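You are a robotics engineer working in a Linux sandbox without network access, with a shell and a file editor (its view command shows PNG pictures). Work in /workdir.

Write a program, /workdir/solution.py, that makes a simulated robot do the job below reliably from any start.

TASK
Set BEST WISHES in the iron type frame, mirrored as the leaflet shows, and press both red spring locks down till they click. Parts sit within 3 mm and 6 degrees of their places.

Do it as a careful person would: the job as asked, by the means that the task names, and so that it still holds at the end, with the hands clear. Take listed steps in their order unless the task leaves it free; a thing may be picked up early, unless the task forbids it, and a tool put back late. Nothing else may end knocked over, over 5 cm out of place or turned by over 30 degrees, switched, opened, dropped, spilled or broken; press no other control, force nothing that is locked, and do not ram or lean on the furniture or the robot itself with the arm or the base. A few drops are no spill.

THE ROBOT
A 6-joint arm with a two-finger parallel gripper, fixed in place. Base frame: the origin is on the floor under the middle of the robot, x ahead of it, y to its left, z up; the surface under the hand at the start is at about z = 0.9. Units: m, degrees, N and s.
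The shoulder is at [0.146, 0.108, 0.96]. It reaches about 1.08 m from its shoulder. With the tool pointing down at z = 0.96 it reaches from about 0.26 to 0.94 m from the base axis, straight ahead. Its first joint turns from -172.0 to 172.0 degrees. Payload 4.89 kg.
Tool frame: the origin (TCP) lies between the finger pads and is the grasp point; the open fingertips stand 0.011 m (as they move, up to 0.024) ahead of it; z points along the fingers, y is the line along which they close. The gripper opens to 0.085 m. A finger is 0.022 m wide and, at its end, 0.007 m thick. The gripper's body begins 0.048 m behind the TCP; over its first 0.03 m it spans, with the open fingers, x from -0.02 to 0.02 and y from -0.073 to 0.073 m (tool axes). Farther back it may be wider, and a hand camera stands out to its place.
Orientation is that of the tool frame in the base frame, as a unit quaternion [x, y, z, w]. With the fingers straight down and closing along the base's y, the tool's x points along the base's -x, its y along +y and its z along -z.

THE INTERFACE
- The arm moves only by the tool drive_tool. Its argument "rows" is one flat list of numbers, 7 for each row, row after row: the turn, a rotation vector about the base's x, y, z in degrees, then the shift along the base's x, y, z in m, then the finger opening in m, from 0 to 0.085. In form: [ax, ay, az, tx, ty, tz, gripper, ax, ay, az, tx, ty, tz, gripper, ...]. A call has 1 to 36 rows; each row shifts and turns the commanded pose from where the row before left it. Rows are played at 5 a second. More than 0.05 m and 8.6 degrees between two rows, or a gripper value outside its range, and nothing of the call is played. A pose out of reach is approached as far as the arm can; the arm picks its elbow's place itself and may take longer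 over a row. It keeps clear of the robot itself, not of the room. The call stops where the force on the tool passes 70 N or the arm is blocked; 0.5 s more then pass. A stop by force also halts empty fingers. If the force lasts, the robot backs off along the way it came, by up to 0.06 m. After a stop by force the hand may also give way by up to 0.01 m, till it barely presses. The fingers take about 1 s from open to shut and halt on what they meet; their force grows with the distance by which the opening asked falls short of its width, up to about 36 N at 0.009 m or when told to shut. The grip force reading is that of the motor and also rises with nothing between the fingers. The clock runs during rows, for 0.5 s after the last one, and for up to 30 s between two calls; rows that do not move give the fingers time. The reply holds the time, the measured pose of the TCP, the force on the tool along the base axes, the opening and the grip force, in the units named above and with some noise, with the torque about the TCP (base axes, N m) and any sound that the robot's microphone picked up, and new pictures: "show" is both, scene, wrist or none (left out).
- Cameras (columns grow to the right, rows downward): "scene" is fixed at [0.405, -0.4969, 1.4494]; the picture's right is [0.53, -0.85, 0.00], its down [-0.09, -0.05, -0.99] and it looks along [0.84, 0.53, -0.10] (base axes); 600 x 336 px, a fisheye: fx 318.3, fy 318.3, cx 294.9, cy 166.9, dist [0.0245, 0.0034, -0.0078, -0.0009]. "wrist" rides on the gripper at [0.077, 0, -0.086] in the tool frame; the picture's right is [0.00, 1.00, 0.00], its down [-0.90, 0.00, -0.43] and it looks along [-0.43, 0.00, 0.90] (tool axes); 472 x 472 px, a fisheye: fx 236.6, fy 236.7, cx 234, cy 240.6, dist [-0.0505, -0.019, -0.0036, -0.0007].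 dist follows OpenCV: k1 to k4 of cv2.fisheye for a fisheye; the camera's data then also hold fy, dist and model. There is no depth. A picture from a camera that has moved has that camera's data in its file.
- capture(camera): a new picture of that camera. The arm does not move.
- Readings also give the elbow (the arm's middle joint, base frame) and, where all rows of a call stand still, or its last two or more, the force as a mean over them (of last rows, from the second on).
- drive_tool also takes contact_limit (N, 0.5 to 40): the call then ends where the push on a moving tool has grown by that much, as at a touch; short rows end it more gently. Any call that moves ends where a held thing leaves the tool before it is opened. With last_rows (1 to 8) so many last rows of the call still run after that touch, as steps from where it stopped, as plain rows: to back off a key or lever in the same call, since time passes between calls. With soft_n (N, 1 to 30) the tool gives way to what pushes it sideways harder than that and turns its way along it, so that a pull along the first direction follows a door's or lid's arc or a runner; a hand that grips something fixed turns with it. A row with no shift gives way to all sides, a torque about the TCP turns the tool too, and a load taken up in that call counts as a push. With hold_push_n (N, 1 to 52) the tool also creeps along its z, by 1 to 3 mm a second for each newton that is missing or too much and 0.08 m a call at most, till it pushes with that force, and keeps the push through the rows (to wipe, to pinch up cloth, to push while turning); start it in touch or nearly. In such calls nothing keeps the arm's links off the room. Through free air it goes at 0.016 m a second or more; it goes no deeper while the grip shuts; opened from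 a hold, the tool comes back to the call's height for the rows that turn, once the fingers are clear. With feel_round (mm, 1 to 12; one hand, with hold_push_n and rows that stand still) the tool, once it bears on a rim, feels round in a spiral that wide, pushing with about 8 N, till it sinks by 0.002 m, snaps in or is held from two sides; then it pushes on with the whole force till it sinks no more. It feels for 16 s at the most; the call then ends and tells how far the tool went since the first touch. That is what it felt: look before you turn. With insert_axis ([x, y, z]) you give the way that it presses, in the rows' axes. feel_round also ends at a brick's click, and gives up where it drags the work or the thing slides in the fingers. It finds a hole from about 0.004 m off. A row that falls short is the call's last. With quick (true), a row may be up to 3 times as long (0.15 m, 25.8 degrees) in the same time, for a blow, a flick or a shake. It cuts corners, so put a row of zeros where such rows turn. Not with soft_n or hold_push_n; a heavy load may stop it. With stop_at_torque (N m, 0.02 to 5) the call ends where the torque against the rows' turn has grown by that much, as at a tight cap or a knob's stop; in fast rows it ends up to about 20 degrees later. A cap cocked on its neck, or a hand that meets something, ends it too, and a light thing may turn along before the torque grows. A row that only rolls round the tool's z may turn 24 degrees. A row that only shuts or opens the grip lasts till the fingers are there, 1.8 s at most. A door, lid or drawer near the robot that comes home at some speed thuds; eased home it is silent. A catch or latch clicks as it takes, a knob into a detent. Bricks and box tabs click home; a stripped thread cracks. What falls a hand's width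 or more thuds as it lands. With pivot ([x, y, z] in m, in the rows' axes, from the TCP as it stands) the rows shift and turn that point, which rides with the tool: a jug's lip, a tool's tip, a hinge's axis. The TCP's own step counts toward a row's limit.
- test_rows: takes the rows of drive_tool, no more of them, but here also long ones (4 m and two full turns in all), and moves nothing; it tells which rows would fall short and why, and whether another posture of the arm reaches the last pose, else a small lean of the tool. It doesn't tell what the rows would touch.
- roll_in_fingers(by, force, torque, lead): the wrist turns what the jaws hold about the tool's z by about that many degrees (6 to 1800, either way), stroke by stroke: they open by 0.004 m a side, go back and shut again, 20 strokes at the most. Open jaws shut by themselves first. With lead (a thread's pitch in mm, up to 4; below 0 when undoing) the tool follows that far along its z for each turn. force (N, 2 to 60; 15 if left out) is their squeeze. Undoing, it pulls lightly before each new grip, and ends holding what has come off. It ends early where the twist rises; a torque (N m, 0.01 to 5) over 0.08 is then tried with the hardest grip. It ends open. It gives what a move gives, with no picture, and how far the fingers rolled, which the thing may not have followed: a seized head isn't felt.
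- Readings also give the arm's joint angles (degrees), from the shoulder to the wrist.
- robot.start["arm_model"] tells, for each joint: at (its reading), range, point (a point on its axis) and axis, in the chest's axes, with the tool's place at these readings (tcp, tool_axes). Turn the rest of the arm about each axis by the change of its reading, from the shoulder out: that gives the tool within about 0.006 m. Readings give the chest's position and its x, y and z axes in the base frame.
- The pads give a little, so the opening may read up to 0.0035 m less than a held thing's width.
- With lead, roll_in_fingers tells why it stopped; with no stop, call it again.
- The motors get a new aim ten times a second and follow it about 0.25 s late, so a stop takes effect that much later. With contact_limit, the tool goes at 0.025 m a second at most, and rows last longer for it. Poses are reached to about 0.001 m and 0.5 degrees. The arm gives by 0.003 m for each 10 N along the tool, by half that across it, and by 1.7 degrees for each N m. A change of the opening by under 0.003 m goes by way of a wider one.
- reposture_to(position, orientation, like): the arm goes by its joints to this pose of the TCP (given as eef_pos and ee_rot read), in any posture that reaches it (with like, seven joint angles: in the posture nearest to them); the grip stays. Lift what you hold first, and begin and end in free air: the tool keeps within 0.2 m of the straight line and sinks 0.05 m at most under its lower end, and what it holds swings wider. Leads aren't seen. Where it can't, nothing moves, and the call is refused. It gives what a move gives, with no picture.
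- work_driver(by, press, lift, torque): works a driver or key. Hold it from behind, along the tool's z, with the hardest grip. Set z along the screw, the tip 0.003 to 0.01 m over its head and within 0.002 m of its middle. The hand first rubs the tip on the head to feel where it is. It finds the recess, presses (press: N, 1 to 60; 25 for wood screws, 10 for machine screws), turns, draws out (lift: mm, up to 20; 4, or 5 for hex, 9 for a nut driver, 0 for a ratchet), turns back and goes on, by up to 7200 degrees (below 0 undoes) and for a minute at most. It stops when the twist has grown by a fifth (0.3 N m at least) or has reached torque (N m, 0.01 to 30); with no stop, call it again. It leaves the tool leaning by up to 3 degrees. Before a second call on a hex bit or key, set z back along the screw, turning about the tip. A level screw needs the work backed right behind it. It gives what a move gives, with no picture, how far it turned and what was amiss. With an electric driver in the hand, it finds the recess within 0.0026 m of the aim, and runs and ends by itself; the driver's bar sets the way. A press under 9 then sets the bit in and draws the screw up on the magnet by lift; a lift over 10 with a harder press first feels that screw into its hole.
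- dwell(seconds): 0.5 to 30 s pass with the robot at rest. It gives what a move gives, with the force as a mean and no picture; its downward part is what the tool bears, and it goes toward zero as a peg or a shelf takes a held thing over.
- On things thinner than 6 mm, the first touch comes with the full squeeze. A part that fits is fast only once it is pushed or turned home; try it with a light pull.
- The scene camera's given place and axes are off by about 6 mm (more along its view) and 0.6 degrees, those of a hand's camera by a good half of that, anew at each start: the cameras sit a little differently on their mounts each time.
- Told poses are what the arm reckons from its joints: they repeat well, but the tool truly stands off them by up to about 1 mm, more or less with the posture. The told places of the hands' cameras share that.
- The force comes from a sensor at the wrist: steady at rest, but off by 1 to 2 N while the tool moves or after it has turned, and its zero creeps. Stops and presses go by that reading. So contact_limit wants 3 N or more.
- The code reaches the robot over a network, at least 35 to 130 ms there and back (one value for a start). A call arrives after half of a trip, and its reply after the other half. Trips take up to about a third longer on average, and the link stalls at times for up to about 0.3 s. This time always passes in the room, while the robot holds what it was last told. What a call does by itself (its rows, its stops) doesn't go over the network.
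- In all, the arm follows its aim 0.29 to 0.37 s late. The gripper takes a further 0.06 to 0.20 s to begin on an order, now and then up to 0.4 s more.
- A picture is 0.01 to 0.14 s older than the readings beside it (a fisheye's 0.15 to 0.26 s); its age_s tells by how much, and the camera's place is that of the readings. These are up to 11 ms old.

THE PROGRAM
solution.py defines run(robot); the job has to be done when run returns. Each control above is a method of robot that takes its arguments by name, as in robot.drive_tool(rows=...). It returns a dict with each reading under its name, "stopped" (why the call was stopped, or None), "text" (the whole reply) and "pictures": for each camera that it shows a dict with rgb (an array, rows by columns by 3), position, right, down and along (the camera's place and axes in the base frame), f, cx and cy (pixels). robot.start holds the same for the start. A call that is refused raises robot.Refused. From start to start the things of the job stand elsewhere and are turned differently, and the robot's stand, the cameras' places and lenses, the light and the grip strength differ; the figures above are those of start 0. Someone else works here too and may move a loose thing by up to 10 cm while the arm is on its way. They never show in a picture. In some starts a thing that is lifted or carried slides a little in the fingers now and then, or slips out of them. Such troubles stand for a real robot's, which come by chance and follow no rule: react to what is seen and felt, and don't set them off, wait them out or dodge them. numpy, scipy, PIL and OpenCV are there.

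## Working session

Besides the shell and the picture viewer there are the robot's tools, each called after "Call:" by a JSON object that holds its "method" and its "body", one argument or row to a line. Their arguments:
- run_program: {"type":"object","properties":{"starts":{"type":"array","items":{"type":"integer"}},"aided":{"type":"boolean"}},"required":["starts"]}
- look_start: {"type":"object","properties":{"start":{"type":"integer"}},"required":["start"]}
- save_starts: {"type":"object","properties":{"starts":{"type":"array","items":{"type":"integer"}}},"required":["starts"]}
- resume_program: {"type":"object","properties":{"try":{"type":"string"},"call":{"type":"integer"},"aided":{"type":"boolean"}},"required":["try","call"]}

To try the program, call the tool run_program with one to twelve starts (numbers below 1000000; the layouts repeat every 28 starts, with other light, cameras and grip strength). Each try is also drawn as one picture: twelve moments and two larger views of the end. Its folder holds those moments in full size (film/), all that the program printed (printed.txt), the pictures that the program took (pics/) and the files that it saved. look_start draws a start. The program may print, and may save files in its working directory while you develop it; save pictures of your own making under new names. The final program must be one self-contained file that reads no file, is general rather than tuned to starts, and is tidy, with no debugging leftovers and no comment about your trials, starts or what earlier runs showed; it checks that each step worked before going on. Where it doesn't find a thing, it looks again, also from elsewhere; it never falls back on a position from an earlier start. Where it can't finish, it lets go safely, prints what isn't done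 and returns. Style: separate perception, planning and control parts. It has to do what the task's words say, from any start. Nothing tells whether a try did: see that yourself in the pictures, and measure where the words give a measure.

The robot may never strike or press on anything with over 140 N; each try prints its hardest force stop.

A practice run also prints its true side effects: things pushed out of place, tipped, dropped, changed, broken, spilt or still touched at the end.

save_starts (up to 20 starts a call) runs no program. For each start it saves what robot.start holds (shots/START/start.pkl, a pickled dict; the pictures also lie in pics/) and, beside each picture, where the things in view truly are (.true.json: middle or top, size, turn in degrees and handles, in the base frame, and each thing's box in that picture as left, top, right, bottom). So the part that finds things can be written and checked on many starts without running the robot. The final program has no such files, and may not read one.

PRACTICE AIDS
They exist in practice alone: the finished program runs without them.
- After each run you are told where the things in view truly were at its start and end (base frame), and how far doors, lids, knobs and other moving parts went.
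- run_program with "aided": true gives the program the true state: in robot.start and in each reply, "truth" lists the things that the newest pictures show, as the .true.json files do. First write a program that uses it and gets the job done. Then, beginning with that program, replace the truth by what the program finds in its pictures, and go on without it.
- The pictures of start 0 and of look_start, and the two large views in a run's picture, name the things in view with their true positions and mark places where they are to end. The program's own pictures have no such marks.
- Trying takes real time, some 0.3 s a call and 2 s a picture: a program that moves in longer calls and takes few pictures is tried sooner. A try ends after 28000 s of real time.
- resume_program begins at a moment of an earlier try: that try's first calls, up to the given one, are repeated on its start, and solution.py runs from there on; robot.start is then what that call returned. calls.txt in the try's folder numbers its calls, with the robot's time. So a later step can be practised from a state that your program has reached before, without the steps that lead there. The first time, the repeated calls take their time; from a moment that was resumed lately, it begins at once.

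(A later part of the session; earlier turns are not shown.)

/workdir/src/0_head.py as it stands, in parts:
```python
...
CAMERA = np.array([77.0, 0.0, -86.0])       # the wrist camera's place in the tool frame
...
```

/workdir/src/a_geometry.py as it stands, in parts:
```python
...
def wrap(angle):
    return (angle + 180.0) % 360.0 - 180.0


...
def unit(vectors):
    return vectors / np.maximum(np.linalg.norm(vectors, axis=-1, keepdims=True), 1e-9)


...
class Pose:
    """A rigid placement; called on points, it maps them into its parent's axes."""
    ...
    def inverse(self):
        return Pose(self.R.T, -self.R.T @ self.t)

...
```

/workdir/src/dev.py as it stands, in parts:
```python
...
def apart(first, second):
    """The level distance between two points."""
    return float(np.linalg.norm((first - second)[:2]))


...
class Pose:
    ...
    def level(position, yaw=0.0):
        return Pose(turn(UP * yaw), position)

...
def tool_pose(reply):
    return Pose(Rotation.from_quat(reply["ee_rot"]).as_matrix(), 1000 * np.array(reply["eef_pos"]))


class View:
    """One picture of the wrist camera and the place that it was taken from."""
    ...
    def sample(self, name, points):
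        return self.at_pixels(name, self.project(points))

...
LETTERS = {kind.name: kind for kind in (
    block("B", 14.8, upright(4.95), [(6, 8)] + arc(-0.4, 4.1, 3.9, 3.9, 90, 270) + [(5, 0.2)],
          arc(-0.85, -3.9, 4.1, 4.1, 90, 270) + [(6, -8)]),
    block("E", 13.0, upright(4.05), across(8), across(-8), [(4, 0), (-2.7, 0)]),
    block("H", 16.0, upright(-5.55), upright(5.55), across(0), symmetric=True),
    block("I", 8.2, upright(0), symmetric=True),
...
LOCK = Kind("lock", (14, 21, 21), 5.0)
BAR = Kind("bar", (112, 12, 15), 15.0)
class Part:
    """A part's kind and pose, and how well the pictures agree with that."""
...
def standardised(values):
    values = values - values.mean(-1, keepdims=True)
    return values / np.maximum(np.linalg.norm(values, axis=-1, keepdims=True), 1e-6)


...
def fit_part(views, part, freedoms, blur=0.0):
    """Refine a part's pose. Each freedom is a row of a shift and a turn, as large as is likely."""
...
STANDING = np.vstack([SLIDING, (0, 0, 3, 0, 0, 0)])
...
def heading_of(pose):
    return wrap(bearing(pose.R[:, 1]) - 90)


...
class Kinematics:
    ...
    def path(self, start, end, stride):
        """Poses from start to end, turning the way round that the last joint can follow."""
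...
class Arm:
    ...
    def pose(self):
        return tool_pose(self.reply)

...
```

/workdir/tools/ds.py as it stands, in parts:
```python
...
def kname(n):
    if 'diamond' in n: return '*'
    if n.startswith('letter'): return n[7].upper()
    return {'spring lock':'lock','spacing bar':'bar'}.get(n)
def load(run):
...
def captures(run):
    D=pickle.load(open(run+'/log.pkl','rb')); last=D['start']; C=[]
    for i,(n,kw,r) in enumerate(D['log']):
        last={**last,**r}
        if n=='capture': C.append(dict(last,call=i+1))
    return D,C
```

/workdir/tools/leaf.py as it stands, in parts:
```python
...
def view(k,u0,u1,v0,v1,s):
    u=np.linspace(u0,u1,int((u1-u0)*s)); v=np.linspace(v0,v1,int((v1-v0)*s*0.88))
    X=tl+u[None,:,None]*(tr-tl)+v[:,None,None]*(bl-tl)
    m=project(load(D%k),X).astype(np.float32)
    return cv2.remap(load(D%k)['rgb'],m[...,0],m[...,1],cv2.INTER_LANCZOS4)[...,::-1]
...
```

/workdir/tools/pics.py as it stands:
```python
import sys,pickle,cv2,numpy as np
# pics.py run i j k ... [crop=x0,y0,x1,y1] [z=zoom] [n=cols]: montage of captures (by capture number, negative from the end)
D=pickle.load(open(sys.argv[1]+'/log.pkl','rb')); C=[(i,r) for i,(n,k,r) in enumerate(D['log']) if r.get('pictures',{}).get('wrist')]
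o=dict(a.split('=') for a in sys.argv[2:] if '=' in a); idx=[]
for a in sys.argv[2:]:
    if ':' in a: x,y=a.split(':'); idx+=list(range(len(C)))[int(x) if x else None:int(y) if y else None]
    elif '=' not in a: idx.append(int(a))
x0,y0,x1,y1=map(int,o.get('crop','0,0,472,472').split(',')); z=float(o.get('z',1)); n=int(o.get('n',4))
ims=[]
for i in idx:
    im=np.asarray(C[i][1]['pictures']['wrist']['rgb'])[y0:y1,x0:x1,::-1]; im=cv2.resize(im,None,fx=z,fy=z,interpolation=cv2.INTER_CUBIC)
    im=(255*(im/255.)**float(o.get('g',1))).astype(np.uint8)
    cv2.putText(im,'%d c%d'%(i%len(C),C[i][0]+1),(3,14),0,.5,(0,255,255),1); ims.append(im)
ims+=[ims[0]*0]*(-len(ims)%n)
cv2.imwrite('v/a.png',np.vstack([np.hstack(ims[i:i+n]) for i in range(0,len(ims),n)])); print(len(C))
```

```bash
                raise Failure(f"the {slot.kind.name} cannot be gripped where it is")
            if self.pick(grasp):
                self.put_down(rest) if rest else self.seat(slot)

    def pick(self, grasp):
        arm = self.arm
        arm.opening = grasp.opening
        self.scout.travel(backed_off(grasp.tool, 16), rest=1)
        if arm.feel(grasp.tool, 6, stride=4):
            if arm.pose.t[2] > grasp.tool.t[2] + 2.5:
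                self.planner.obstructed.append(grasp.tool)
                arm.move(backed_off(arm.pose, 30))
                return False
            arm.shift(UP)
        arm.grip(0)
        if abs(arm.width - grasp.width) > 2.8:
            arm.grip(grasp.opening)
            arm.move(backed_off(arm.pose, 30))
            return False
        arm.load = grasp.part.within(arm.pose.inverse())
        arm.load = part_at(grasp.part.kind, grasp.hold.pose.R, arm.load.centre * [1, 0, 1], grasp.part.score)
        self.bench.forget(grasp.part)
        arm.move(backed_off(arm.pose, 25))
        return True

    def put_down(self, tool):
        arm = self.arm
        self.scout.travel(tool.moved(UP * 12), rest=1)
        if arm.feel(tool.moved(-UP * 3), 3.5):
            arm.shift(UP * 0.5)
        self.bench.note([arm.load.within(tool)])
        arm.release(arm.width + 10)
        arm.move(backed_off(arm.pose, 30))

    def put_aside(self):
        """Stand the held part down in front of the frame, the way that it is held."""
        arm = self.arm
        lean = np.degrees(np.arcsin(arm.pose.R[:, 2] @ towards(heading_of(arm.pose))))
        rest = self.planner.rest_for(arm.load, lean, arm.pose)
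        if rest is None:
            raise Failure("there is no room to put a part down")
        self.put_down(rest)

    def over(self, slot, shift):
        """The tool pose that has the held part at its seat, shifted along the frame's axes."""
        return self.bench.frame * slot.pose.moved(shift) * self.arm.load.pose.inverse()

    def height_over(self, slot):
        return self.arm.pose.t[2] - self.over(slot, (0, 0, 0)).t[2]

    def seat(self, slot):
        arm, bench = self.arm, self.bench
        for _ in range(3):
            hover = self.over(slot, (0, 0, self.HOVER + 3))
            hover.t[:2] = (bench.frame.t - 25 * hover.R[:, 0])[:2]
            if self.scout.sight_frame(self.scout.view_from(hover)):
                break
        clicks = arm.clicks
        if not self.lower_into(slot):
            self.put_aside()
            return
        if slot.kind.lettered:
            arm.shift(UP * 1.2)
            arm.feel(arm.pose.moved(-bench.frame.R[:, 0] * 8), 3, stride=1)
        arm.release(slot.kind.size[1] + 4)
        arm.shift(UP * 40, rest=2)
        if self.sits(slot, [arm.look()]):
            bench.seated.append(slot)
            if arm.clicks > clicks and slot.kind is LOCK:
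                self.locked.append(slot)
        else:
            self.scout.search_round(slot.kind, bench.frame(slot.centre))

    def lower_into(self, slot):
        """Feel the held part down to the pocket's floor, a letter a little right of its neighbour."""
        arm = self.arm
        gap, lip = 4.0 * slot.kind.lettered, 12 if slot.kind is BAR else 17
        for dx, dy in self.NUDGES:
            arm.move(self.over(slot, (gap + dx, dy, self.HOVER)), rest=1)
            if not arm.feel(self.over(slot, (gap + dx, dy, lip)), 6, stride=4):
                arm.steer(self.over(slot, (gap + dx, dy, lip)), self.bench.frame.R[:, 1])
                arm.feel(arm.pose.moved(-UP * (lip + 2)), 6)
                if self.height_over(slot) < (3 if slot.kind is BAR else 6):
                    return True
            arm.shift(UP * (self.HOVER - self.height_over(slot)))
        return False

    def sits(self, slot, views):
        """Whether views show the right part in a slot, within the task's limits."""
        due = slot.within(self.bench.frame)
        seen = fit_part(views, fit_part(views, due, SLIDING, blur=1), SLIDING)
        return seen.score > 0.6 and apart(seen.centre, due.centre) < 3 and abs(wrap(seen.pose.yaw - due.pose.yaw)) < 6

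    def recover(self, kind):
        """Go on after a slip or a bump."""
        arm = self.arm
        try:
            arm.shift(UP * 20)
            if arm.load:
                self.put_aside()
        except Slip:
            place = arm.pose(arm.load.centre)
            arm.release(60)
            self.scout.search_round(kind, place)

    def press(self, slot):
        """Push a lock down with the shut fingertips, harder each time, till it clicks."""
        arm, bench = self.arm, self.bench
        arm.opening = 0
        while not self.scout.sight_frame(self.scout.view_from(camera_at(bench.frame((-50, 0, 175)), bench.frame.yaw))):
            pass
        home = Pose(hand_rotation(bench.frame.yaw), bench.frame(slot.pose.t + [6, 0, fingertip_reach(0)]))
        for force in (12, 25, 40):
            self.scout.travel(home.moved(UP * 14), rest=1)
            clicks = arm.clicks
            arm.feel(home.moved(-UP * force / 2), force, stride=1.5)
            arm.move(home.moved(UP * 14))
            if arm.clicks > clicks and slot not in self.locked:
                self.locked.append(slot)
            if slot in self.locked:
                return

    def proof(self):
        """Look the finished work over from above."""
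        self.arm.opening = 85
        frame = self.bench.frame
        views = self.scout.views_of(frame((0, 0, 36)), ((-60, -35, 130), (-60, 35, 130)), frame.yaw + 90)
        self.scout.sight_frame(views[-1])
        self.bench.seated = [slot for slot in self.bench.seated if self.sits(slot, views)]

    def let_go(self):
        """End with nothing in the hand, and the hand clear of the work."""
        arm = self.arm
        for step in (lambda: arm.load and self.put_aside(), lambda: arm.release(max(arm.opening, arm.width + 6)),
                     lambda: arm.shift(UP * max(0, self.bench.table + 130 - arm.pose.t[2]))):
            try:
                step()
            except (Slip, Bump, Failure) as trouble:
                print("While letting go:", repr(trouble))

    def report(self):
        undone = [f"set {slot.kind.name}" for slot in self.slots if slot not in self.bench.seated]
        undone += ["click a lock"] * (2 - len(self.locked))
        print("Not done: " + ", ".join(undone) if undone else "The type is set and both locks have clicked.")


def run(robot):
    compositor = Compositor(robot)
    try:
        compositor.work()
    except (Failure, Bump, Slip, robot.Refused) as trouble:
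        print("Stopped:", repr(trouble))
    compositor.let_go()
    compositor.report()
E
sed -i 's/^import functools/import collections\nimport functools/; s/^TRAY_RIM = 11.0/TRAY_FLOOR, TRAY_RIM = 4.0, 11.0/' src/0_head.py
cat > src/z_log.py <<'E'


import pickle as _pickle, traceback as _tb, time as _time
np.set_printoptions(suppress=True, precision=1, linewidth=200)
class _Logger:
    def __init__(s, robot): s._r = robot; s.start = robot.start; s.Refused = robot.Refused; s.log = []; s.notes = []; s.lines = []; s.job = None
    def __getattr__(s, name):
        def call(**kw):
            r = getattr(s._r, name)(**kw); s.log.append((name, kw, r))
            if r.get('heard') or (r.get('stopped') and 'contact_limit' not in kw): _say('   !', r.get('heard'), r.get('stopped'))
            if name == 'capture' and s.job: s.notes.append((len(s.log), _state(s.job)))
            return r
        return call
_LOG = None
def _state(j):
    P = lambda p: p and (p.R, p.t)
    Q = lambda q: q and (q.kind.name, q.pose.R, q.pose.t, q.score)
    b = j.bench
    return dict(mount=j.arm.mount, load=Q(j.arm.load), table=b.table, frame=P(b.frame), origin=P(b.origin), leaflet=P(b.leaflet), loose=[Q(q) for q in b.loose], seated=[j.slots.index(q) for q in b.seated])
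def _say(*a):
    t = _LOG.log[-1][2].get('time', 0) if _LOG.log else 0
    _LOG.lines.append('c%d t%.0f ' % (len(_LOG.log), t or 0) + ' '.join(str(x) for x in a))
def _fmt(x):
    o = _LOG.job.bench.origin or Pose()
    if isinstance(x, Part):
        c = x.centre if x in _LOG.job.slots else o.inverse()(x.centre)
        return '%s%s%s %.2f' % (x.kind.name, '~' * x.tumbles, c, x.score)
    if isinstance(x, Grasp): return 'G(%s h%.0f l%.0f w%.0f)' % (_fmt(x.part), wrap(heading_of(x.tool) - o.yaw), np.degrees(np.arcsin(x.tool.R[:, 2] @ towards(heading_of(x.tool)))), x.width)
    if isinstance(x, Pose): return str(o.inverse()(x.t))
    if isinstance(x, Kind): return x.name
    if isinstance(x, (bool, np.bool_)) or x is None: return str(x)
    if isinstance(x, (float, np.floating)): return '%.1f' % x
    return '.'
def _trace(cls, name, extra=None):
    f = getattr(cls, name)
    def g(self, *a, **k):
        t0 = _time.process_time()
        try: r = f(self, *a, **k)
        except Exception as e:
            _say(name, *map(_fmt, a), 'RAISED', repr(e)); raise
        dt = _time.process_time() - t0
        _say(name, *map(_fmt, a), '->', _fmt(r), extra(self, *a) if extra else '', 'cpu%.0f' % dt if dt > 3 else ''); return r
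    setattr(cls, name, g)
def _seen(s, slot, views):
    due = slot.within(s.bench.frame); q = fit_part(views, fit_part(views, due, SLIDING, blur=1), SLIDING)
    return '%.2f %s %.1f' % (q.score, (s.bench.frame.R.T @ (q.centre - due.centre))[:2], wrap(q.pose.yaw - due.pose.yaw))
_stock = lambda s, *a: ' '.join(_fmt(p) for p in s.bench.loose)
for _n in ('find_frame', 'examine'): _trace(Scout, _n)
_trace(Scout, 'calibrate', lambda s: '%s table %.1f' % (s.arm.mount, s.bench.table))
for _n in ('take_stock', 'search_round', 'search_all'): _trace(Scout, _n, _stock)
_trace(Compositor, 'pick', lambda s, g: 'w%.1f' % s.arm.width)
for _n in ('put_down', 'recover', 'press'): _trace(Compositor, _n)
_trace(Compositor, 'lower_into', lambda s, slot: 'h%.1f' % s.height_over(slot))
_trace(Compositor, 'sits', _seen)
_init = Compositor.__init__
def _new(self, robot): _init(self, robot); _LOG.job = self
Compositor.__init__ = _new
_run = run
def run(robot):
    global _LOG
    _LOG = _Logger(robot)
    try: _run(_LOG)
    except Exception: print(_tb.format_exc()[-700:])
    finally:
        _pickle.dump(dict(start=robot.start, log=_LOG.log, notes=_LOG.notes), open('log.pkl', 'wb'))
        open('trace.txt', 'w').write('\n'.join(_LOG.lines) + '\n')
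E
cat > tools/mk.sh <<'E'
#!/bin/bash
# mk.sh [final | extra parts] : build solution.py
cd /workdir
cat src/0_head.py src/[a-h]_*.py > src/dev.py
if [ "$1" = final ]; then cp src/dev.py solution.py; else cat src/dev.py "$@" src/z_log.py > solution.py; fi
python -m py_compile solution.py && wc -l solution.py
E
tools/mk.sh && (OMP_NUM_THREADS=1 python tools/t2.py 0 > /tmp/a.txt & OMP_NUM_THREADS=1 python tools/t2.py 1 > /tmp/b.txt; wait; cut -c1-110 /tmp/a.txt /tmp/b.txt)
```

```text
1533 solution.py
start0 16s miss [] wrong [] false 3 [('L', 0.82, [132, 173, 24]), ('T', 0.75, [9, 170, 23]), ('L', 0.74, [-18,
start2 15s miss [] wrong [] false 2 [('L', 0.79, [146, 173, 21]), ('L', 0.75, [-5, 178, 31])] leaf [ 0.00 92.0
start4 14s miss [] wrong [] false 5 [('L', 0.79, [-185, 142, 32]), ('L', 0.77, [151, 168, 20]), ('L', 0.76, [-
start7 14s miss [] wrong [] false 2 [('L', 0.77, [135, 175, 20]), ('L', 0.76, [-7, 178, 31])] leaf [ 1.00 93.0
start9 17s miss [] wrong [] false 5 [('L', 0.8, [2, 173, 25]), ('L', 0.79, [26, 173, 22]), ('L', 0.78, [42, 18
start11 14s miss [] wrong [] false 2 [('L', 0.79, [18, 173, 22]), ('L', 0.79, [-14, 174, 26])] leaf [-2.00 92.
start14 17s miss ['S'] wrong [] false 6 [('L', 0.8, [-153, 186, 49]), ('L', 0.79, [-118, 182, 45]), ('L', 0.78
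[0.76 0.83 0.86 0.92 0.95] [0.43 0.51 0.45 0.62] [1.78 1.56 1.41 3.39]
start1 15s miss [] wrong [] false 3 [('L', 0.79, [137, 167, 22]), ('L', 0.76, [123, 168, 23]), ('L', 0.74, [-2
start3 16s miss ['B'] wrong [] false 2 [('L', 0.8, [188, 181, 23]), ('L', 0.77, [39, 184, 30])] leaf [-2.00 93
start5 16s miss ['*'] wrong [] false 2 [('L', 0.8, [124, 167, 22]), ('L', 0.79, [-26, 167, 24])] leaf [ 2.00 9
start8 14s miss [] wrong [] false 3 [('L', 0.78, [146, 173, 22]), ('L', 0.77, [127, 173, 23]), ('L', 0.75, [9,
start10 17s miss [] wrong [] false 5 [('L', 0.82, [95, 177, 22]), ('lock', 0.8, [-185, 230, 23]), ('L', 0.79, 
start13 15s miss [] wrong [] false 4 [('L', 0.81, [-87, 168, 25]), ('L', 0.8, [-102, 167, 27]), ('L', 0.8, [88
[0.81 0.82 0.85 0.91 0.95] [0.50 0.44 0.53 0.83] [1.35 1.48 2.50 4.66]
```

```bash
cd /workdir && wc -l src/*.py | tail -20 && grep -c "^class " solution.py
```

```text
    25 src/0_head.py
    69 src/a_geometry.py
   122 src/b_view.py
    93 src/c_frame.py
    65 src/core0.py
   381 src/d_parts.py
  1467 src/dev.py
    83 src/e_kinematics.py
   244 src/f_plan.py
    89 src/g_arm.py
   361 src/h_job.py
    30 src/x_collect.py
   103 src/x_exp.py
   114 src/x_exp2.py
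    66 src/z_log.py
  3312 total
16
```

Call:
{"method": "run_program", "body": {
  "starts": [0],
  "aided": true
}}

```text
start 0: the program ran to its end; ended at 1559 s after 1240 calls; force stops 0; side effects: none; picture: runs/013_start0/film.png
truly, at the start (base frame, m): spacing bar middle [0.636, -0.085, 0.907], turned -144.0 degrees; diamond block middle [0.963, -0.014, 0.916], turned 128.0 degrees; letter t block middle [0.829, -0.213, 0.912], turned 101.0 degrees; letter s block middle [0.877, -0.18, 0.912], turned 128.0 degrees; letter e block middle [0.536, -0.377, 0.912], turned 140.0 degrees; letter b block middle [0.728, -0.002, 0.912], turned 77.0 degrees; diamond block middle [0.482, -0.361, 0.912], turned 60.0 degrees; letter s block middle [0.901, 0.131, 0.912], turned -94.0 degrees; letter e block middle [0.559, -0.357, 0.906], turned -140.0 degrees; letter h block middle [0.906, -0.059, 0.916], turned -129.0 degrees; letter s block middle [0.441, -0.169, 0.912], turned -171.0 degrees; letter i block middle [0.697, -0.361, 0.912], turned -32.0 degrees; letter w block middle [0.79, 0.147, 0.912], turned -140.0 degrees; spring lock middle [0.76, 0.107, 0.91], turned -55.0 degrees; spring lock middle [0.804, -0.258, 0.91], turned 115.0 degrees; letter o block middle [0.549, -0.244, 0.916], turned -148.0 degrees
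truly, at the end (base frame, m): spacing bar middle [0.753, -0.145, 0.92], turned -135.0 degrees; diamond block middle [0.963, -0.014, 0.916], turned 128.0 degrees; letter t block middle [0.77, -0.152, 0.925], turned 47.0 degrees; letter s block middle [0.877, -0.18, 0.912], turned 128.0 degrees; letter e block middle [0.669, -0.06, 0.912], turned -135.0 degrees; letter b block middle [0.728, -0.002, 0.912], turned 77.0 degrees; diamond block middle [0.796, -0.127, 0.925], turned -135.0 degrees; letter s block middle [0.901, 0.131, 0.912], turned -94.0 degrees; letter e block middle [0.559, -0.357, 0.906], turned -140.0 degrees; letter h block middle [0.906, -0.059, 0.916], turned -129.0 degrees; letter s block middle [0.781, -0.142, 0.925], turned -134.0 degrees; letter i block middle [0.697, -0.361, 0.912], turned -32.0 degrees; letter w block middle [0.79, 0.147, 0.912], turned -140.0 degrees; spring lock middle [0.76, 0.107, 0.91], turned -55.0 degrees; spring lock middle [0.804, -0.258, 0.91], turned 115.0 degrees; iron type frame middle [0.753, -0.145, 0.911], turned -135.0 degrees
Stopped: Failure('the E would not go into its place')
Not done: set E, set B, set *, set S, set E, set H, set S, set I, set W, set lock, set lock, click a lock, click a lock
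```

```bash
cd /workdir && cut -c1-330 runs/013_start0/trace.txt | head -60
```

```text
c3 t0 find_frame -> None  
c20 t0 calibrate -> . [   4.8  -35.7 -106.3   -0.1    0.3    0.1] table 899.8 
c52 t0 take_stock . . -> None S~[286.4  11.4   6.9] 0.33 bar[  40.7 -124.9    7.8] 0.88 *[-240.7   55.9   16.4] 0.94 S[ 237.8 -203.7   11.9] 0.94 W[-232.8 -180.2   12. ] 0.90 *[344.9 -39.3  11.5] 0.92 lock[ 44.1 115.2  10.9] 0.91 lock[-183.1 -172.3   10.3] 0.91 L[-220.8    8.1   16.1] 0.92 T[ -5.5 102.   12.2] 0.90 B[ -83.4 -118
c56 t0 examine bar[  40.7 -124.9    7.8] 0.88 -144.0 -> bar[  40.8 -125.3    7.5] 0.93  
c60 t115 pick G(bar[  40.8 -125.3    7.5] 0.93 h-9 l0 w12) -> True w12.0 
c73 t131 lower_into bar[ 0.   0.  20.5] 0.00 -> True h1.8 
c76 t0 sits bar[ 0.   0.  20.5] 0.00 . -> True 0.89 [1.1 0.3] -0.3 
c80 t0 examine *[344.9 -39.3  11.5] 0.92 -118.2 -> *[344.9 -39.9  11.7] 0.96  
c84 t145 pick G(*[344.9 -39.9  11.7] 0.96 h16 l0 w21) -> True w20.8 
c89 t156 lower_into *[-43.5  16.9  24.5] 0.00 -> True h0.2 
c94 t0 sits *[-43.5  16.9  24.5] 0.00 . -> True 0.77 [2.9 0.4] -1.6 
c98 t0 examine T[ -5.5 102.   12.2] 0.90 101.4 -> T[ -5.9 102.   12. ] 0.95  
c102 t171 pick G(T[ -5.9 102.   12. ] 0.95 h-124 l0 w21) -> True w20.8 
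c103 t174    ! None stopped in row 9: the held thing left the tool; the commanded pose is now the measured one
c113 t0 search_round T . -> None T[-11.  102.6  12. ] 0.96 H[-169.3   47.1   15.8] 0.95 lock[ 43.9 115.4  10.7] 0.95 I[192.4 112.2  12.1] 0.91 S[-62.7 112.7  11.7] 0.84 E[317.4  10.   11.4] 0.94 S~[286.4  11.4   6.9] 0.33 *[-240.7   55.9   16.4] 0.94 S[ 237.8 -203.7   11.9] 0.94 W[-232.8 -180.2   12. ] 0.90 lock[-183.1 -172.3   
c113 t0 recover T -> None  cpu5
c117 t0 examine T[-11.  102.6  12. ] 0.96 90.5 -> T[-11.7 102.3  10.4] 0.88  
c121 t200 pick G(T[-11.7 102.3  10.4] 0.88 h-134 l0 w21) -> True w20.8 
c126 t212 lower_into T[-28.7  16.9  24.5] 0.00 -> True h-0.8 
c131 t0 sits T[-28.7  16.9  24.5] 0.00 . -> True 0.76 [ 0.2 -0. ] 0.2 
c135 t0 examine S[ 237.8 -203.7   11.9] 0.94 -170.0 -> S[ 238.4 -204.9    9.9] 0.78  
c139 t229 pick G(S[ 238.4 -204.9    9.9] 0.78 h-33 l0 w21) -> True w21.3 
c152 t250 lower_into S[-14.6  16.9  24.5] 0.00 -> True h0.8 
c157 t0 sits S[-14.6  16.9  24.5] 0.00 . -> False 0.66 [3.4 0.5] -4.4 
c165 t0 search_round S . -> None lock[ 43.8 115.6   9.9] 0.94 L[-220.6    8.5   16.3] 0.93 B[ -83.6 -118.2   11.8] 0.91 S[-10.7  17.5  25. ] 0.90 H[-169.2   47.1   15.8] 0.88 S[-62.6 112.9  11.8] 0.89 L[   7.9 -192.    33.6] 0.80 I[192.4 112.2  12.1] 0.91 E[317.4  10.   11.4] 0.94 S~[286.4  11.4   6.9] 0.33 *[-240.7   55.9   16.
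c169 t0 examine S[-10.7  17.5  25. ] 0.90 45.3 -> S[-11.   17.5  24.2] 0.76  
c173 t278 pick G(S[-11.   17.5  24.2] 0.76 h179 l0 w21) -> True w21.3 
c178 t289 lower_into S[-14.6  16.9  24.5] 0.00 -> True h-0.4 
c183 t0 sits S[-14.6  16.9  24.5] 0.00 . -> True 0.75 [ 2.2 -0.2] 1.5 
c187 t0 examine E[317.4  10.   11.4] 0.94 140.0 -> None  
c197 t0 search_round E . -> None O[214.2 -75.8  15.7] 0.95 I[191.4 111.6  10.4] 0.92 E[324.2 -56.6  11.6] 0.86 *[ 240.4 -156.7   11.5] 0.76 L[485.9  -5.4  41.8] 0.78 lock[ 43.8 115.6   9.9] 0.94 L[-220.6    8.5   16.3] 0.93 B[ -83.6 -118.2   11.8] 0.91 H[-169.2   47.1   15.8] 0.88 S[-62.6 112.9  11.8] 0.89 L[   7.9 -192.    33.6
c201 t0 examine E[324.2 -56.6  11.6] 0.86 139.9 -> E[324.3 -56.8  11.6] 0.87  
c205 t336 pick G(E[324.3 -56.8  11.6] 0.87 h-84 l0 w21) -> True w20.8 
c228 t363 lower_into E[-1.1 16.9 24.5] 0.00 -> False h27.1 
c233 t370 put_down [   5.4 -120.    39.5] -> None  
c237 t0 examine E[   0.  -120.    11.5] 0.87 -134.9 -> E[  -0.6 -119.1   11.8] 0.92  
c241 t379 pick G(E[  -0.6 -119.1   11.8] 0.92 h0 l0 w21) -> True w20.8 
c264 t405 lower_into E[-1.1 16.9 24.5] 0.00 -> False h26.8 
c269 t413 put_down [   5.5 -120.    39.7] -> None  
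c273 t0 examine E[   0.  -120.    11.5] 0.92 -134.9 -> E[  -0.3 -119.6   11.9] 0.92  
c277 t421 pick G(E[  -0.3 -119.6   11.9] 0.92 h0 l0 w21) -> True w20.8 
c300 t447 lower_into E[-1.1 16.9 24.5] 0.00 -> False h26.5 
c305 t454 put_down [   5.9 -120.    39.3] -> None  
c309 t0 examine E[   0.  -120.    11.5] 0.92 -134.9 -> E[  -0.5 -119.3   12. ] 0.93  
c313 t463 pick G(E[  -0.5 -119.3   12. ] 0.93 h0 l0 w21) -> True w20.8 
c336 t489 lower_into E[-1.1 16.9 24.5] 0.00 -> False h26.6 
c341 t497 put_down [   5.9 -120.    39.2] -> None  
c345 t0 examine E[   0.  -120.    11.5] 0.93 -134.9 -> E[  -0.6 -119.8   12.6] 0.94  
c349 t506 pick G(E[  -0.6 -119.8   12.6] 0.94 h0 l0 w21) -> True w20.8 
c372 t532 lower_into E[-1.1 16.9 24.5] 0.00 -> False h26.6 
c377 t539 put_down [   5.7 -120.    39.7] -> None  
c381 t0 examine E[   0.  -120.    11.5] 0.94 -134.9 -> E[   1.4 -119.    11.5] 0.93  
c385 t548 pick G(E[   1.4 -119.    11.5] 0.93 h-0 l0 w21) -> True w20.8 
c408 t574 lower_into E[-1.1 16.9 24.5] 0.00 -> False h26.6 
c413 t582 put_down [   5.1 -120.    39.1] -> None  
c417 t0 examine E[   0.  -120.    11.5] 0.93 -134.9 -> E[  -0.2 -119.5   12.2] 0.93  
c421 t591 pick G(E[  -0.2 -119.5   12.2] 0.93 h0 l0 w21) -> True w20.8 
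c444 t617 lower_into E[-1.1 16.9 24.5] 0.00 -> False h26.9 
c449 t624 put_down [   6.  -120.    39.2] -> None  
c453 t0 examine E[   0.  -120.    11.5] 0.93 -134.9 -> E[   0.2 -119.8   11.7] 0.93  
```

```bash
cd /workdir && cat > tools/calls.py <<'E'
import sys; sys.path.insert(0,'tools')
from ds import *
D=pickle.load(open(sys.argv[1]+'/log.pkl','rb')); np.set_printoptions(precision=1)
for rng in sys.argv[2:]:
    a,b=map(int,rng.split(':'))
    st=[s for i,s in D['notes'] if i<=b][-1]; F=Pose(*st['frame'])
    for i in range(a,b+1):
        n,kw,r=D['log'][i-1]
        if n=='capture': print(i,'capture'); continue
        p=F.inverse()*tool_pose(r)
        print(i,len(kw.get('rows',[]))//7,'cl',kw.get('contact_limit'),p.t,'h%.1f'%heading_of(p),'F',F.R.T@r['contact_force'],'w%.1f'%(1000*r['grip_width']),(r['stopped'] or '')[:60],r.get('heard') or '')
    print()
E
python tools/calls.py runs/013_start0 88:93 125:129 139:156 206:211; python - <<'E'
import pickle
D=pickle.load(open('/workdir/runs/013_start0/log.pkl','rb')); print(D['log'][90][2]['text']); print(D['log'][90][2].keys())
C=[i+1 for i,(n,k,r) in enumerate(D['log']) if n=='capture']; print({c:j for j,c in enumerate(C) if 90<c<210})
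E
```

```text
88 3 cl 6 [-36.1  16.8  69.5] h-179.9 F [0.4 0.1 0.3] w20.8  
89 10 cl 6 [-36.0  16.8  53.0] h-179.9 F [-0.2 -0.8  4.4] w20.8  
90 1 cl None [-36.0  16.8  53.0] h-179.9 F [-0.1 -0.2  2.7] w20.8  
91 8 cl 3 [-36.3  16.7  53.1] h-179.9 F [-0.1 -0.7  1.1] w20.8 stopped in row 4: the force on the tool changed by as much a 
92 1 cl None [-36.3  16.7  52.1] h-179.9 F [0.1 0.2 0.0] w24.7  
93 4 cl None [-36.7  17.1  92.4] h-179.9 F [ 0.4 -0.1 -0.4] w24.7  

125 3 cl 6 [-18.6  16.6  70.1] h-0.0 F [-0.8  0.0 -0.1] w20.8  
126 10 cl 6 [-18.8  16.6  51.8] h-0.0 F [0.1 0.2 1.8] w20.8  
127 1 cl None [-18.8  16.6  51.8] h-0.0 F [0.0 0.4 0.5] w20.8  
128 8 cl 3 [-22.6  17.1  51.8] h-0.0 F [ 1.4 -0.0 -0.5] w20.8 stopped in row 7: the force on the tool changed by as much a 
129 1 cl None [-22.6  17.1  51.8] h-0.4 F [0.4 0.1 0.1] w24.7  

139 1 cl None [ 234.7 -202.0   63.0] h-32.9 F [-0.4 -0.2 -0.4] w21.3  
140 30 cl None [-24.6   0.2  81.3] h180.0 F [-6.7  2.2  4.3] w20.8  
141 capture
142 2 cl None [-6.6 16.8 80.0] h180.0 F [-7.1  2.3  4.1] w20.8  
143 3 cl 6 [-5.6 17.2 69.1] h180.0 F [0.5 0.4 0.1] w20.8  
144 2 cl None [-6.3 17.2 69.2] h-179.4 F [0.5 0.2 0.1] w20.8  
145 2 cl None [-5.9 16.3 69.0] h-179.9 F [-0.1 -0.1 -0.1] w20.8  
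146 2 cl None [-5.6 17.4 68.9] h179.6 F [ 0.0  0.4 -0.3] w20.8  
147 2 cl None [-7.1 16.6 68.9] h-179.9 F [0.1 0.4 0.2] w20.8  
148 2 cl None [-5.6 17.3 68.9] h-179.9 F [0.1 0.4 0.2] w20.8  
149 2 cl None [-5.9 16.6 69.9] h180.0 F [ 0.3 -0.0  0.7] w20.8  
150 2 cl None [-6.0 16.2 68.9] h-179.9 F [0.6 0.1 0.4] w20.8  
151 2 cl None [-6.1 17.3 68.7] h180.0 F [0.6 0.2 0.0] w20.8  
152 10 cl 6 [-6.7 17.1 52.9] h180.0 F [ 0.3 -0.6  5.6] w20.8  
153 1 cl None [-6.8 17.0 53.0] h180.0 F [-0.1 -0.6  4.1] w20.8  
154 9 cl 3 [-7.1 17.1 53.0] h180.0 F [ 0.1 -0.5  2.9] w20.8 stopped in row 4: the force on the tool changed by as much a 
155 1 cl None [-7.0 17.1 51.6] h180.0 F [ 0.1 -0.7  1.6] w24.7  
156 4 cl None [-7.3 17.0 90.9] h180.0 F [ 0.6 -0.4  0.4] w24.7  

206 14 cl None [24.4  0.3 82.5] h0.0 F [-0.4 -0.2 -0.1] w20.8  
207 capture
208 2 cl None [ 8.1 17.4 79.4] h0.0 F [-0.4 -0.6 -0.3] w20.8  
209 3 cl 6 [ 8.3 17.6 76.0] h0.0 F [-0.2  0.1  1.6] w20.8 stopped in row 3: the force on the tool changed by as much a 
210 1 cl None [ 8.5 17.4 79.0] h0.0 F [-0.3 -0.3 -0.3] w20.8  
211 2 cl None [ 8.5 17.4 78.9] h0.0 F [ 0.1 -0.2 -0.2] w20.8  

time: 157.9
eef_pos: [0.7906, -0.1315, 0.9529]
ee_rot: [-0.384, 0.923, 0.002, 0.0]
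contact_force: [-0.4, 0.6, 1.1]
ft_torque: [-0.03, -0.05, 0.0]
grip_width: 0.0208
finger_force: 35.8
joint angles: [-20.7, 36.6, 0.0, 69.1, 105.6, 89.8, -65.9]
elbow: [0.2999, -0.0829, 1.3011]
joints allow a turn about the tool's z of: [240.0, -110.0]
chest position: [0.0, -0.0002, 0.9601]
chest axes: [[1.0, 0.0, 0.0], [0.0, 1.0, 0.0], [0.0, 0.0, 1.0]]
stopped in row 4: the force on the tool changed by as much as was asked; the commanded pose now lies on the row's line, as far along as the tool got
dict_keys(['stopped', 'text', 'time', 'eef_pos', 'ee_rot', 'contact_force', 'ft_torque', 'grip_width', 'finger_force', 'joint angles', 'elbow', "joints allow a turn about the tool's z of", 'chest position', 'chest axes', 'stopped in row 4', 'truth', 'pictures'])
{94: 32, 96: 33, 98: 34, 107: 35, 109: 36, 111: 37, 113: 38, 115: 39, 117: 40, 123: 41, 131: 42, 133: 43, 135: 44, 141: 45, 157: 46, 159: 47, 161: 48, 163: 49, 165: 50, 167: 51, 169: 52, 175: 53, 183: 54, 185: 55, 187: 56, 190: 57, 193: 58, 195: 59, 197: 60, 199: 61, 201: 62, 207: 63}
```

```bash
cd /workdir && python tools/pics.py runs/013_start0 32 39 40 42 43 44 46 54 55 56 62 63 crop=136,130,336,330 z=2 n=4; cut -c1-150 runs/013_start0/trace.txt | tail -n +61 | grep -v "examine E\|pick G(E\|put_down\|lower_into E" | head; python - <<'E'
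import sys; sys.path.insert(0,'tools')
from ds import *
D=pickle.load(open('/workdir/runs/013_start0/log.pkl','rb')); F=Pose(*D['notes'][-1][1]['frame']).inverse()
for c in (94,117,123,131,141,157,175,183,207,243):
    r=D['log'][c-1][2]
    print(c,[(kname(t['name']),F(1000*np.array(t['centre'])).round().astype(int).tolist(),round(wrap(t['yaw']+135)),t['tilt']) for t in r.get('truth',[]) if kname(t['name']) and abs(F(1000*np.array(t['centre']))[:2]).max()<60 and 'bar' not in t['name']])
E
```

```text
148
94 [('*', [-40, 18, 25], 0, 0)]
117 [('*', [-40, 18, 25], 0, 0)]
123 [('T', [20, 0, 56], 0, 1), ('*', [-40, 18, 25], 0, 0)]
131 [('T', [-28, 17, 25], 0, 0), ('*', [-44, 17, 25], 0, 0)]
141 [('T', [-28, 17, 25], 0, 0), ('S', [-28, 1, 53], -180, 1)]
157 [('T', [-28, 17, 25], 0, 0), ('*', [-44, 17, 25], 0, 0), ('S', [-11, 18, 25], -180, 0)]
175 [('T', [37, 1, 55], -179, 3), ('*', [-43, 18, 25], 0, 0), ('S', [18, 0, 55], 0, 1)]
183 [('T', [6, 17, 25], -180, 0), ('*', [-43, 18, 25], 0, 0), ('S', [-13, 17, 25], 0, 0)]
207 [('T', [6, 17, 25], -180, 0), ('E', [19, 1, 55], 0, 0), ('*', [-43, 18, 25], 0, 0), ('S', [-13, 17, 25], 0, 0)]
243 [('T', [5, 18, 25], -180, 0), ('E', [20, 0, 55], 1, 1), ('*', [-43, 18, 25], 0, 0), ('S', [-13, 17, 25], 0, 0)]
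```

View /workdir/v/a.png

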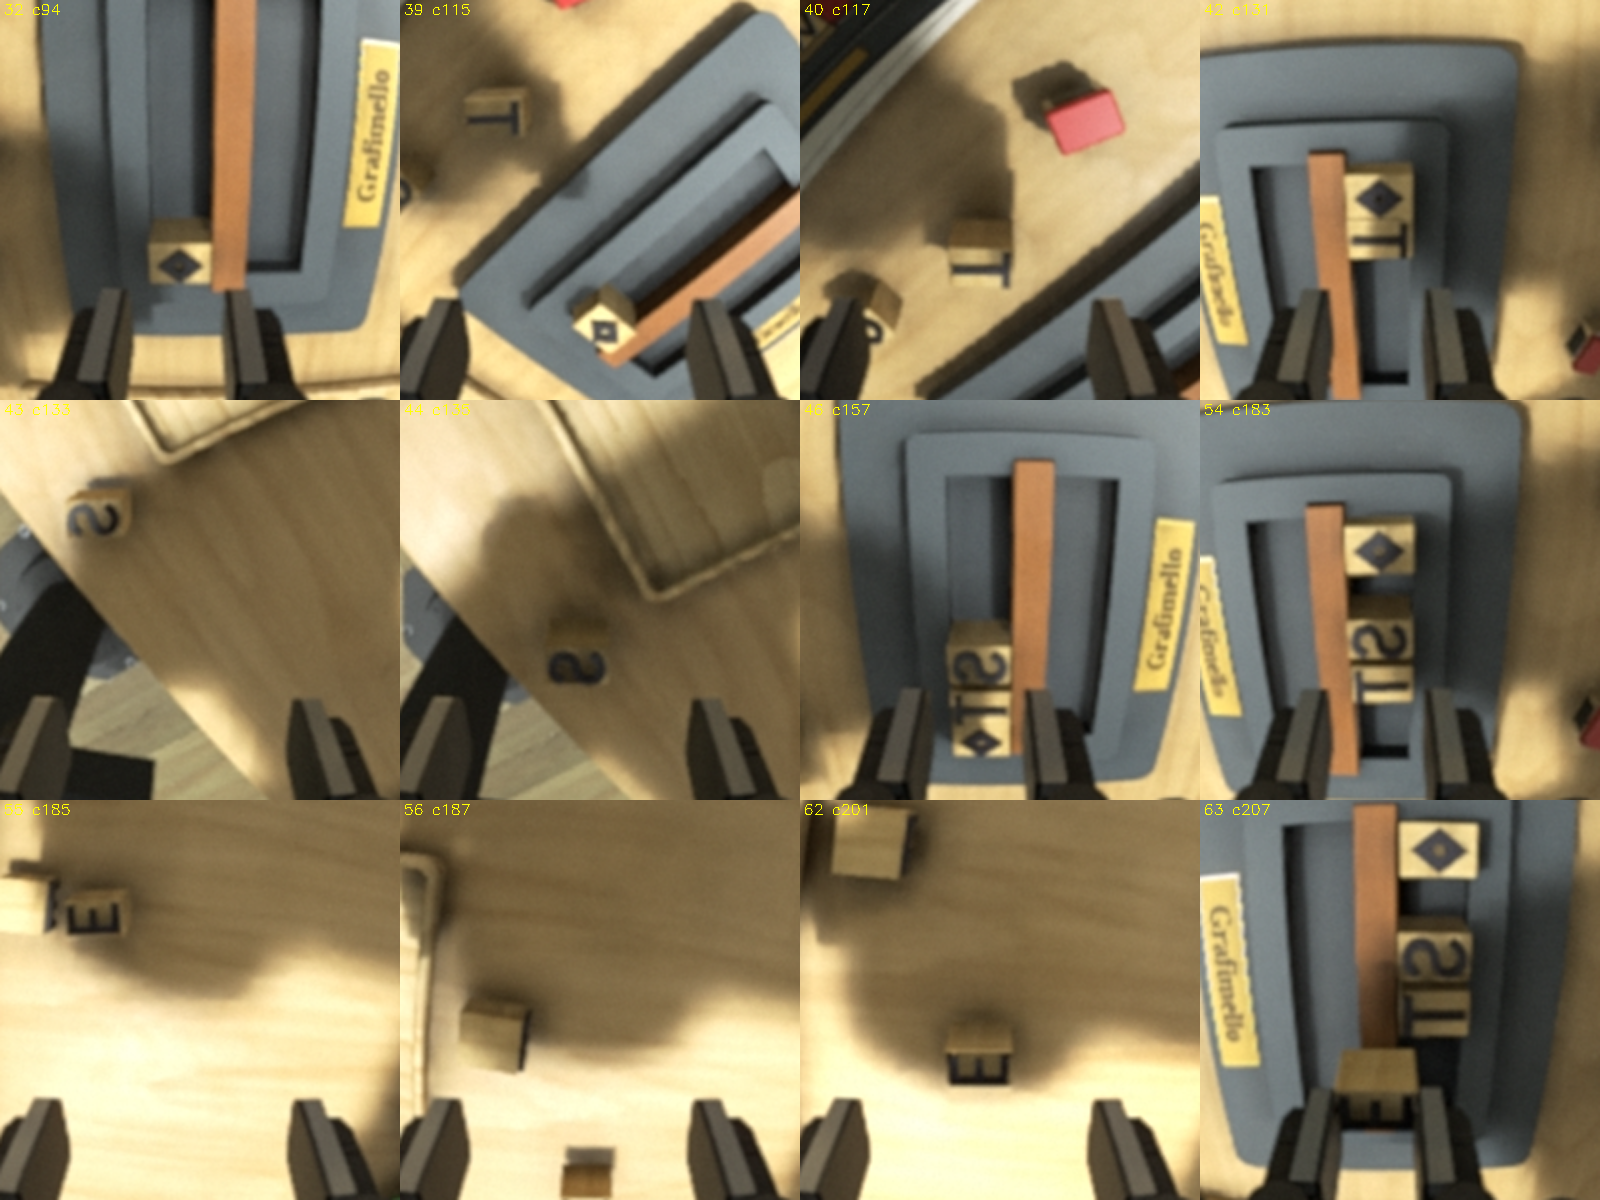

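```bash
cd /workdir && cat > tools/ed.py <<'E'
def sub(path, a, b):
    path='/workdir/src/'+path; s=open(path).read(); assert s.count(a)==1,(path,a[:80],s.count(a)); open(path,'w').write(s.replace(a,b))
def between(path, a, b, new):
    path='/workdir/src/'+path; s=open(path).read(); assert s.count(a)==1,(path,a,s.count(a)); i=s.index(a); j=s.index(b,i+1) if b else len(s); open(path,'w').write(s[:i]+new+s[j:])
E
cat > tools/t10.py <<'E'
import sys; sys.path.insert(0,'tools')
from ds import *
import dev
def pairs(run):
    D,C=captures(run); N=dict(D['notes']); out=[]
    for a,b in zip(C,C[1:]):
        if b['call']-a['call']==2 and abs(a['grip_width']-0.06)<0.003 and abs(b['grip_width']-0.06)<0.003:
            V=[View(r,N[b['call']]['mount']) for r in (a,b)]
            for t in b['truth']:
                k=kname(t['name'])
                if k and t['tilt']<3 and any(u['centre']==t['centre'] for u in a['truth']):
                    kind=LETTERS.get(k) or {'lock':LOCK,'bar':BAR}[k]; p=Part(kind,Pose.level([1000*t['centre'][0],1000*t['centre'][1],1000*t['foot_top_z'][0]+kind.size[2]],t['yaw']))
                    if apart(p.centre,V[1].tool.t)<60: out.append((V,p,b['call']))
    return out
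if __name__=='__main__':
  P=[x for r in sys.argv[1:] for x in pairs(r) if x[1].kind.lettered]; seen=set(); Q=[]
  for x in P:
      key=(x[1].kind.name,tuple(np.round(x[1].centre/8)),round(x[0][1].tool.yaw/20))
      if key not in seen: seen.add(key); Q.append(x)
  print(len(Q))
  base=dev.Match
  for log in (0,1):
    for order in (0,1,2):
        class M(base):
            def __init__(s,view,part,blur=0.):
                base.__init__(s,view,part,blur)
                if s.usable:
                    x,y=s.points[:,:2].T/10; B=np.array([1+0*x,x,y,x*x,x*y,y*y][:[1,3,6][order]]).T; s.Q=np.linalg.qr(B)[0]; s.pattern=standardised(s.pattern-s.Q@(s.Q.T@s.pattern))
            def errors(s,pose):
                v=s.view.sample('bare',pose(s.points)); v=-np.log(np.maximum(v,1)+8) if log else -v
                return standardised(v-s.Q@(s.Q.T@v))-s.pattern
        dev.Match=M; R=[]
        for V,p,c in Q:
            q=fit_part(V,fit_part(V,p,STANDING,blur=1),STANDING); R.append([*(q.centre-p.centre),abs(wrap(q.pose.yaw-p.pose.yaw)),q.score])
        R=np.array(R); print(log,order,'mean',R.mean(0),'sd',R.std(0),'max',abs(R[:,:4]).max(0),'low',np.sort(R[:,4])[:4])
E
OMP_NUM_THREADS=1 python tools/t10.py runs/013_start0
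```

```text
11
0 0 mean [ 0.75  0.67 -1.53  0.81  0.88] sd [1.64 1.50 3.14 0.92 0.06] max [ 5.55  5.14 11.27  3.57] low [0.76 0.78 0.84 0.86]
0 1 mean [ 0.73  0.59 -1.17  0.79  0.90] sd [1.53 1.45 3.08 0.86 0.05] max [ 5.37  5.01 10.83  3.13] low [0.83 0.84 0.85 0.87]
0 2 mean [ 0.58  0.41 -0.70  0.61  0.91] sd [1.02 0.98 2.03 0.67 0.04] max [3.53 3.24 7.02 2.20] low [0.85 0.86 0.86 0.86]
1 0 mean [ 0.70  0.60 -1.40  0.78  0.90] sd [1.42 1.33 2.69 0.89 0.05] max [4.80 4.52 9.75 3.29] low [0.81 0.81 0.88 0.89]
1 1 mean [ 0.64  0.49 -1.03  0.81  0.92] sd [1.19 1.16 2.34 0.85 0.04] max [4.13 3.95 8.35 3.06] low [0.87 0.87 0.88 0.90]
1 2 mean [ 0.55  0.39 -0.75  0.67  0.92] sd [0.91 0.90 1.72 0.73 0.02] max [3.06 2.92 6.10 2.71] low [0.89 0.90 0.90 0.91]
```

```bash
cd /workdir && cat >> tools/t10.py <<'E'
  for (V,p,c),r in zip(Q,R):
      print(c,p.kind.name,r,'drift',[np.linalg.norm(v.tool(CAMERA)-1000*np.array(v.picture['position'])).round(2).item() for v in V],'angle %.0f'%np.degrees(np.arccos(unit(V[0].camera.t-p.centre)@unit(V[1].camera.t-p.centre))),[v.picture.get('age_s') for v in V])
E
OMP_NUM_THREADS=1 python tools/t10.py runs/013_start0 | tail -11
```

```text
80 E [ 0.46 -0.01 -0.28  0.03  0.95] drift [0.65, 0.95] angle 20 [0.198, 0.225]
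80 * [-0.41 -0.28 -0.15  1.36  0.93] drift [0.65, 0.95] angle 20 [0.198, 0.225]
98 T [0.63 0.19 0.22 0.36 0.95] drift [0.78, 0.5] angle 20 [0.21, 0.228]
98 S [ 3.06  2.92 -6.10  0.34  0.91] drift [0.78, 0.5] angle 17 [0.21, 0.228]
117 T [ 0.84  0.93 -0.88  0.61  0.93] drift [0.72, 0.58] angle 20 [0.201, 0.209]
135 S [-0.47 -0.20 -0.47  2.71  0.92] drift [0.69, 0.84] angle 19 [0.198, 0.215]
169 T [ 1.01  0.75 -0.47  0.51  0.90] drift [0.65, 0.36] angle 19 [0.221, 0.206]
169 * [ 0.35  0.03 -0.30  0.07  0.89] drift [0.65, 0.36] angle 19 [0.221, 0.206]
169 S [ 0.13  0.39 -0.12  0.66  0.90] drift [0.65, 0.36] angle 20 [0.221, 0.206]
201 E [0.35 0.10 0.46 0.20 0.92] drift [0.58, 0.63] angle 20 [0.228, 0.222]
237 E [ 0.06 -0.54 -0.21  0.48  0.93] drift [0.84, 1.22] angle 20 [0.229, 0.203]
```

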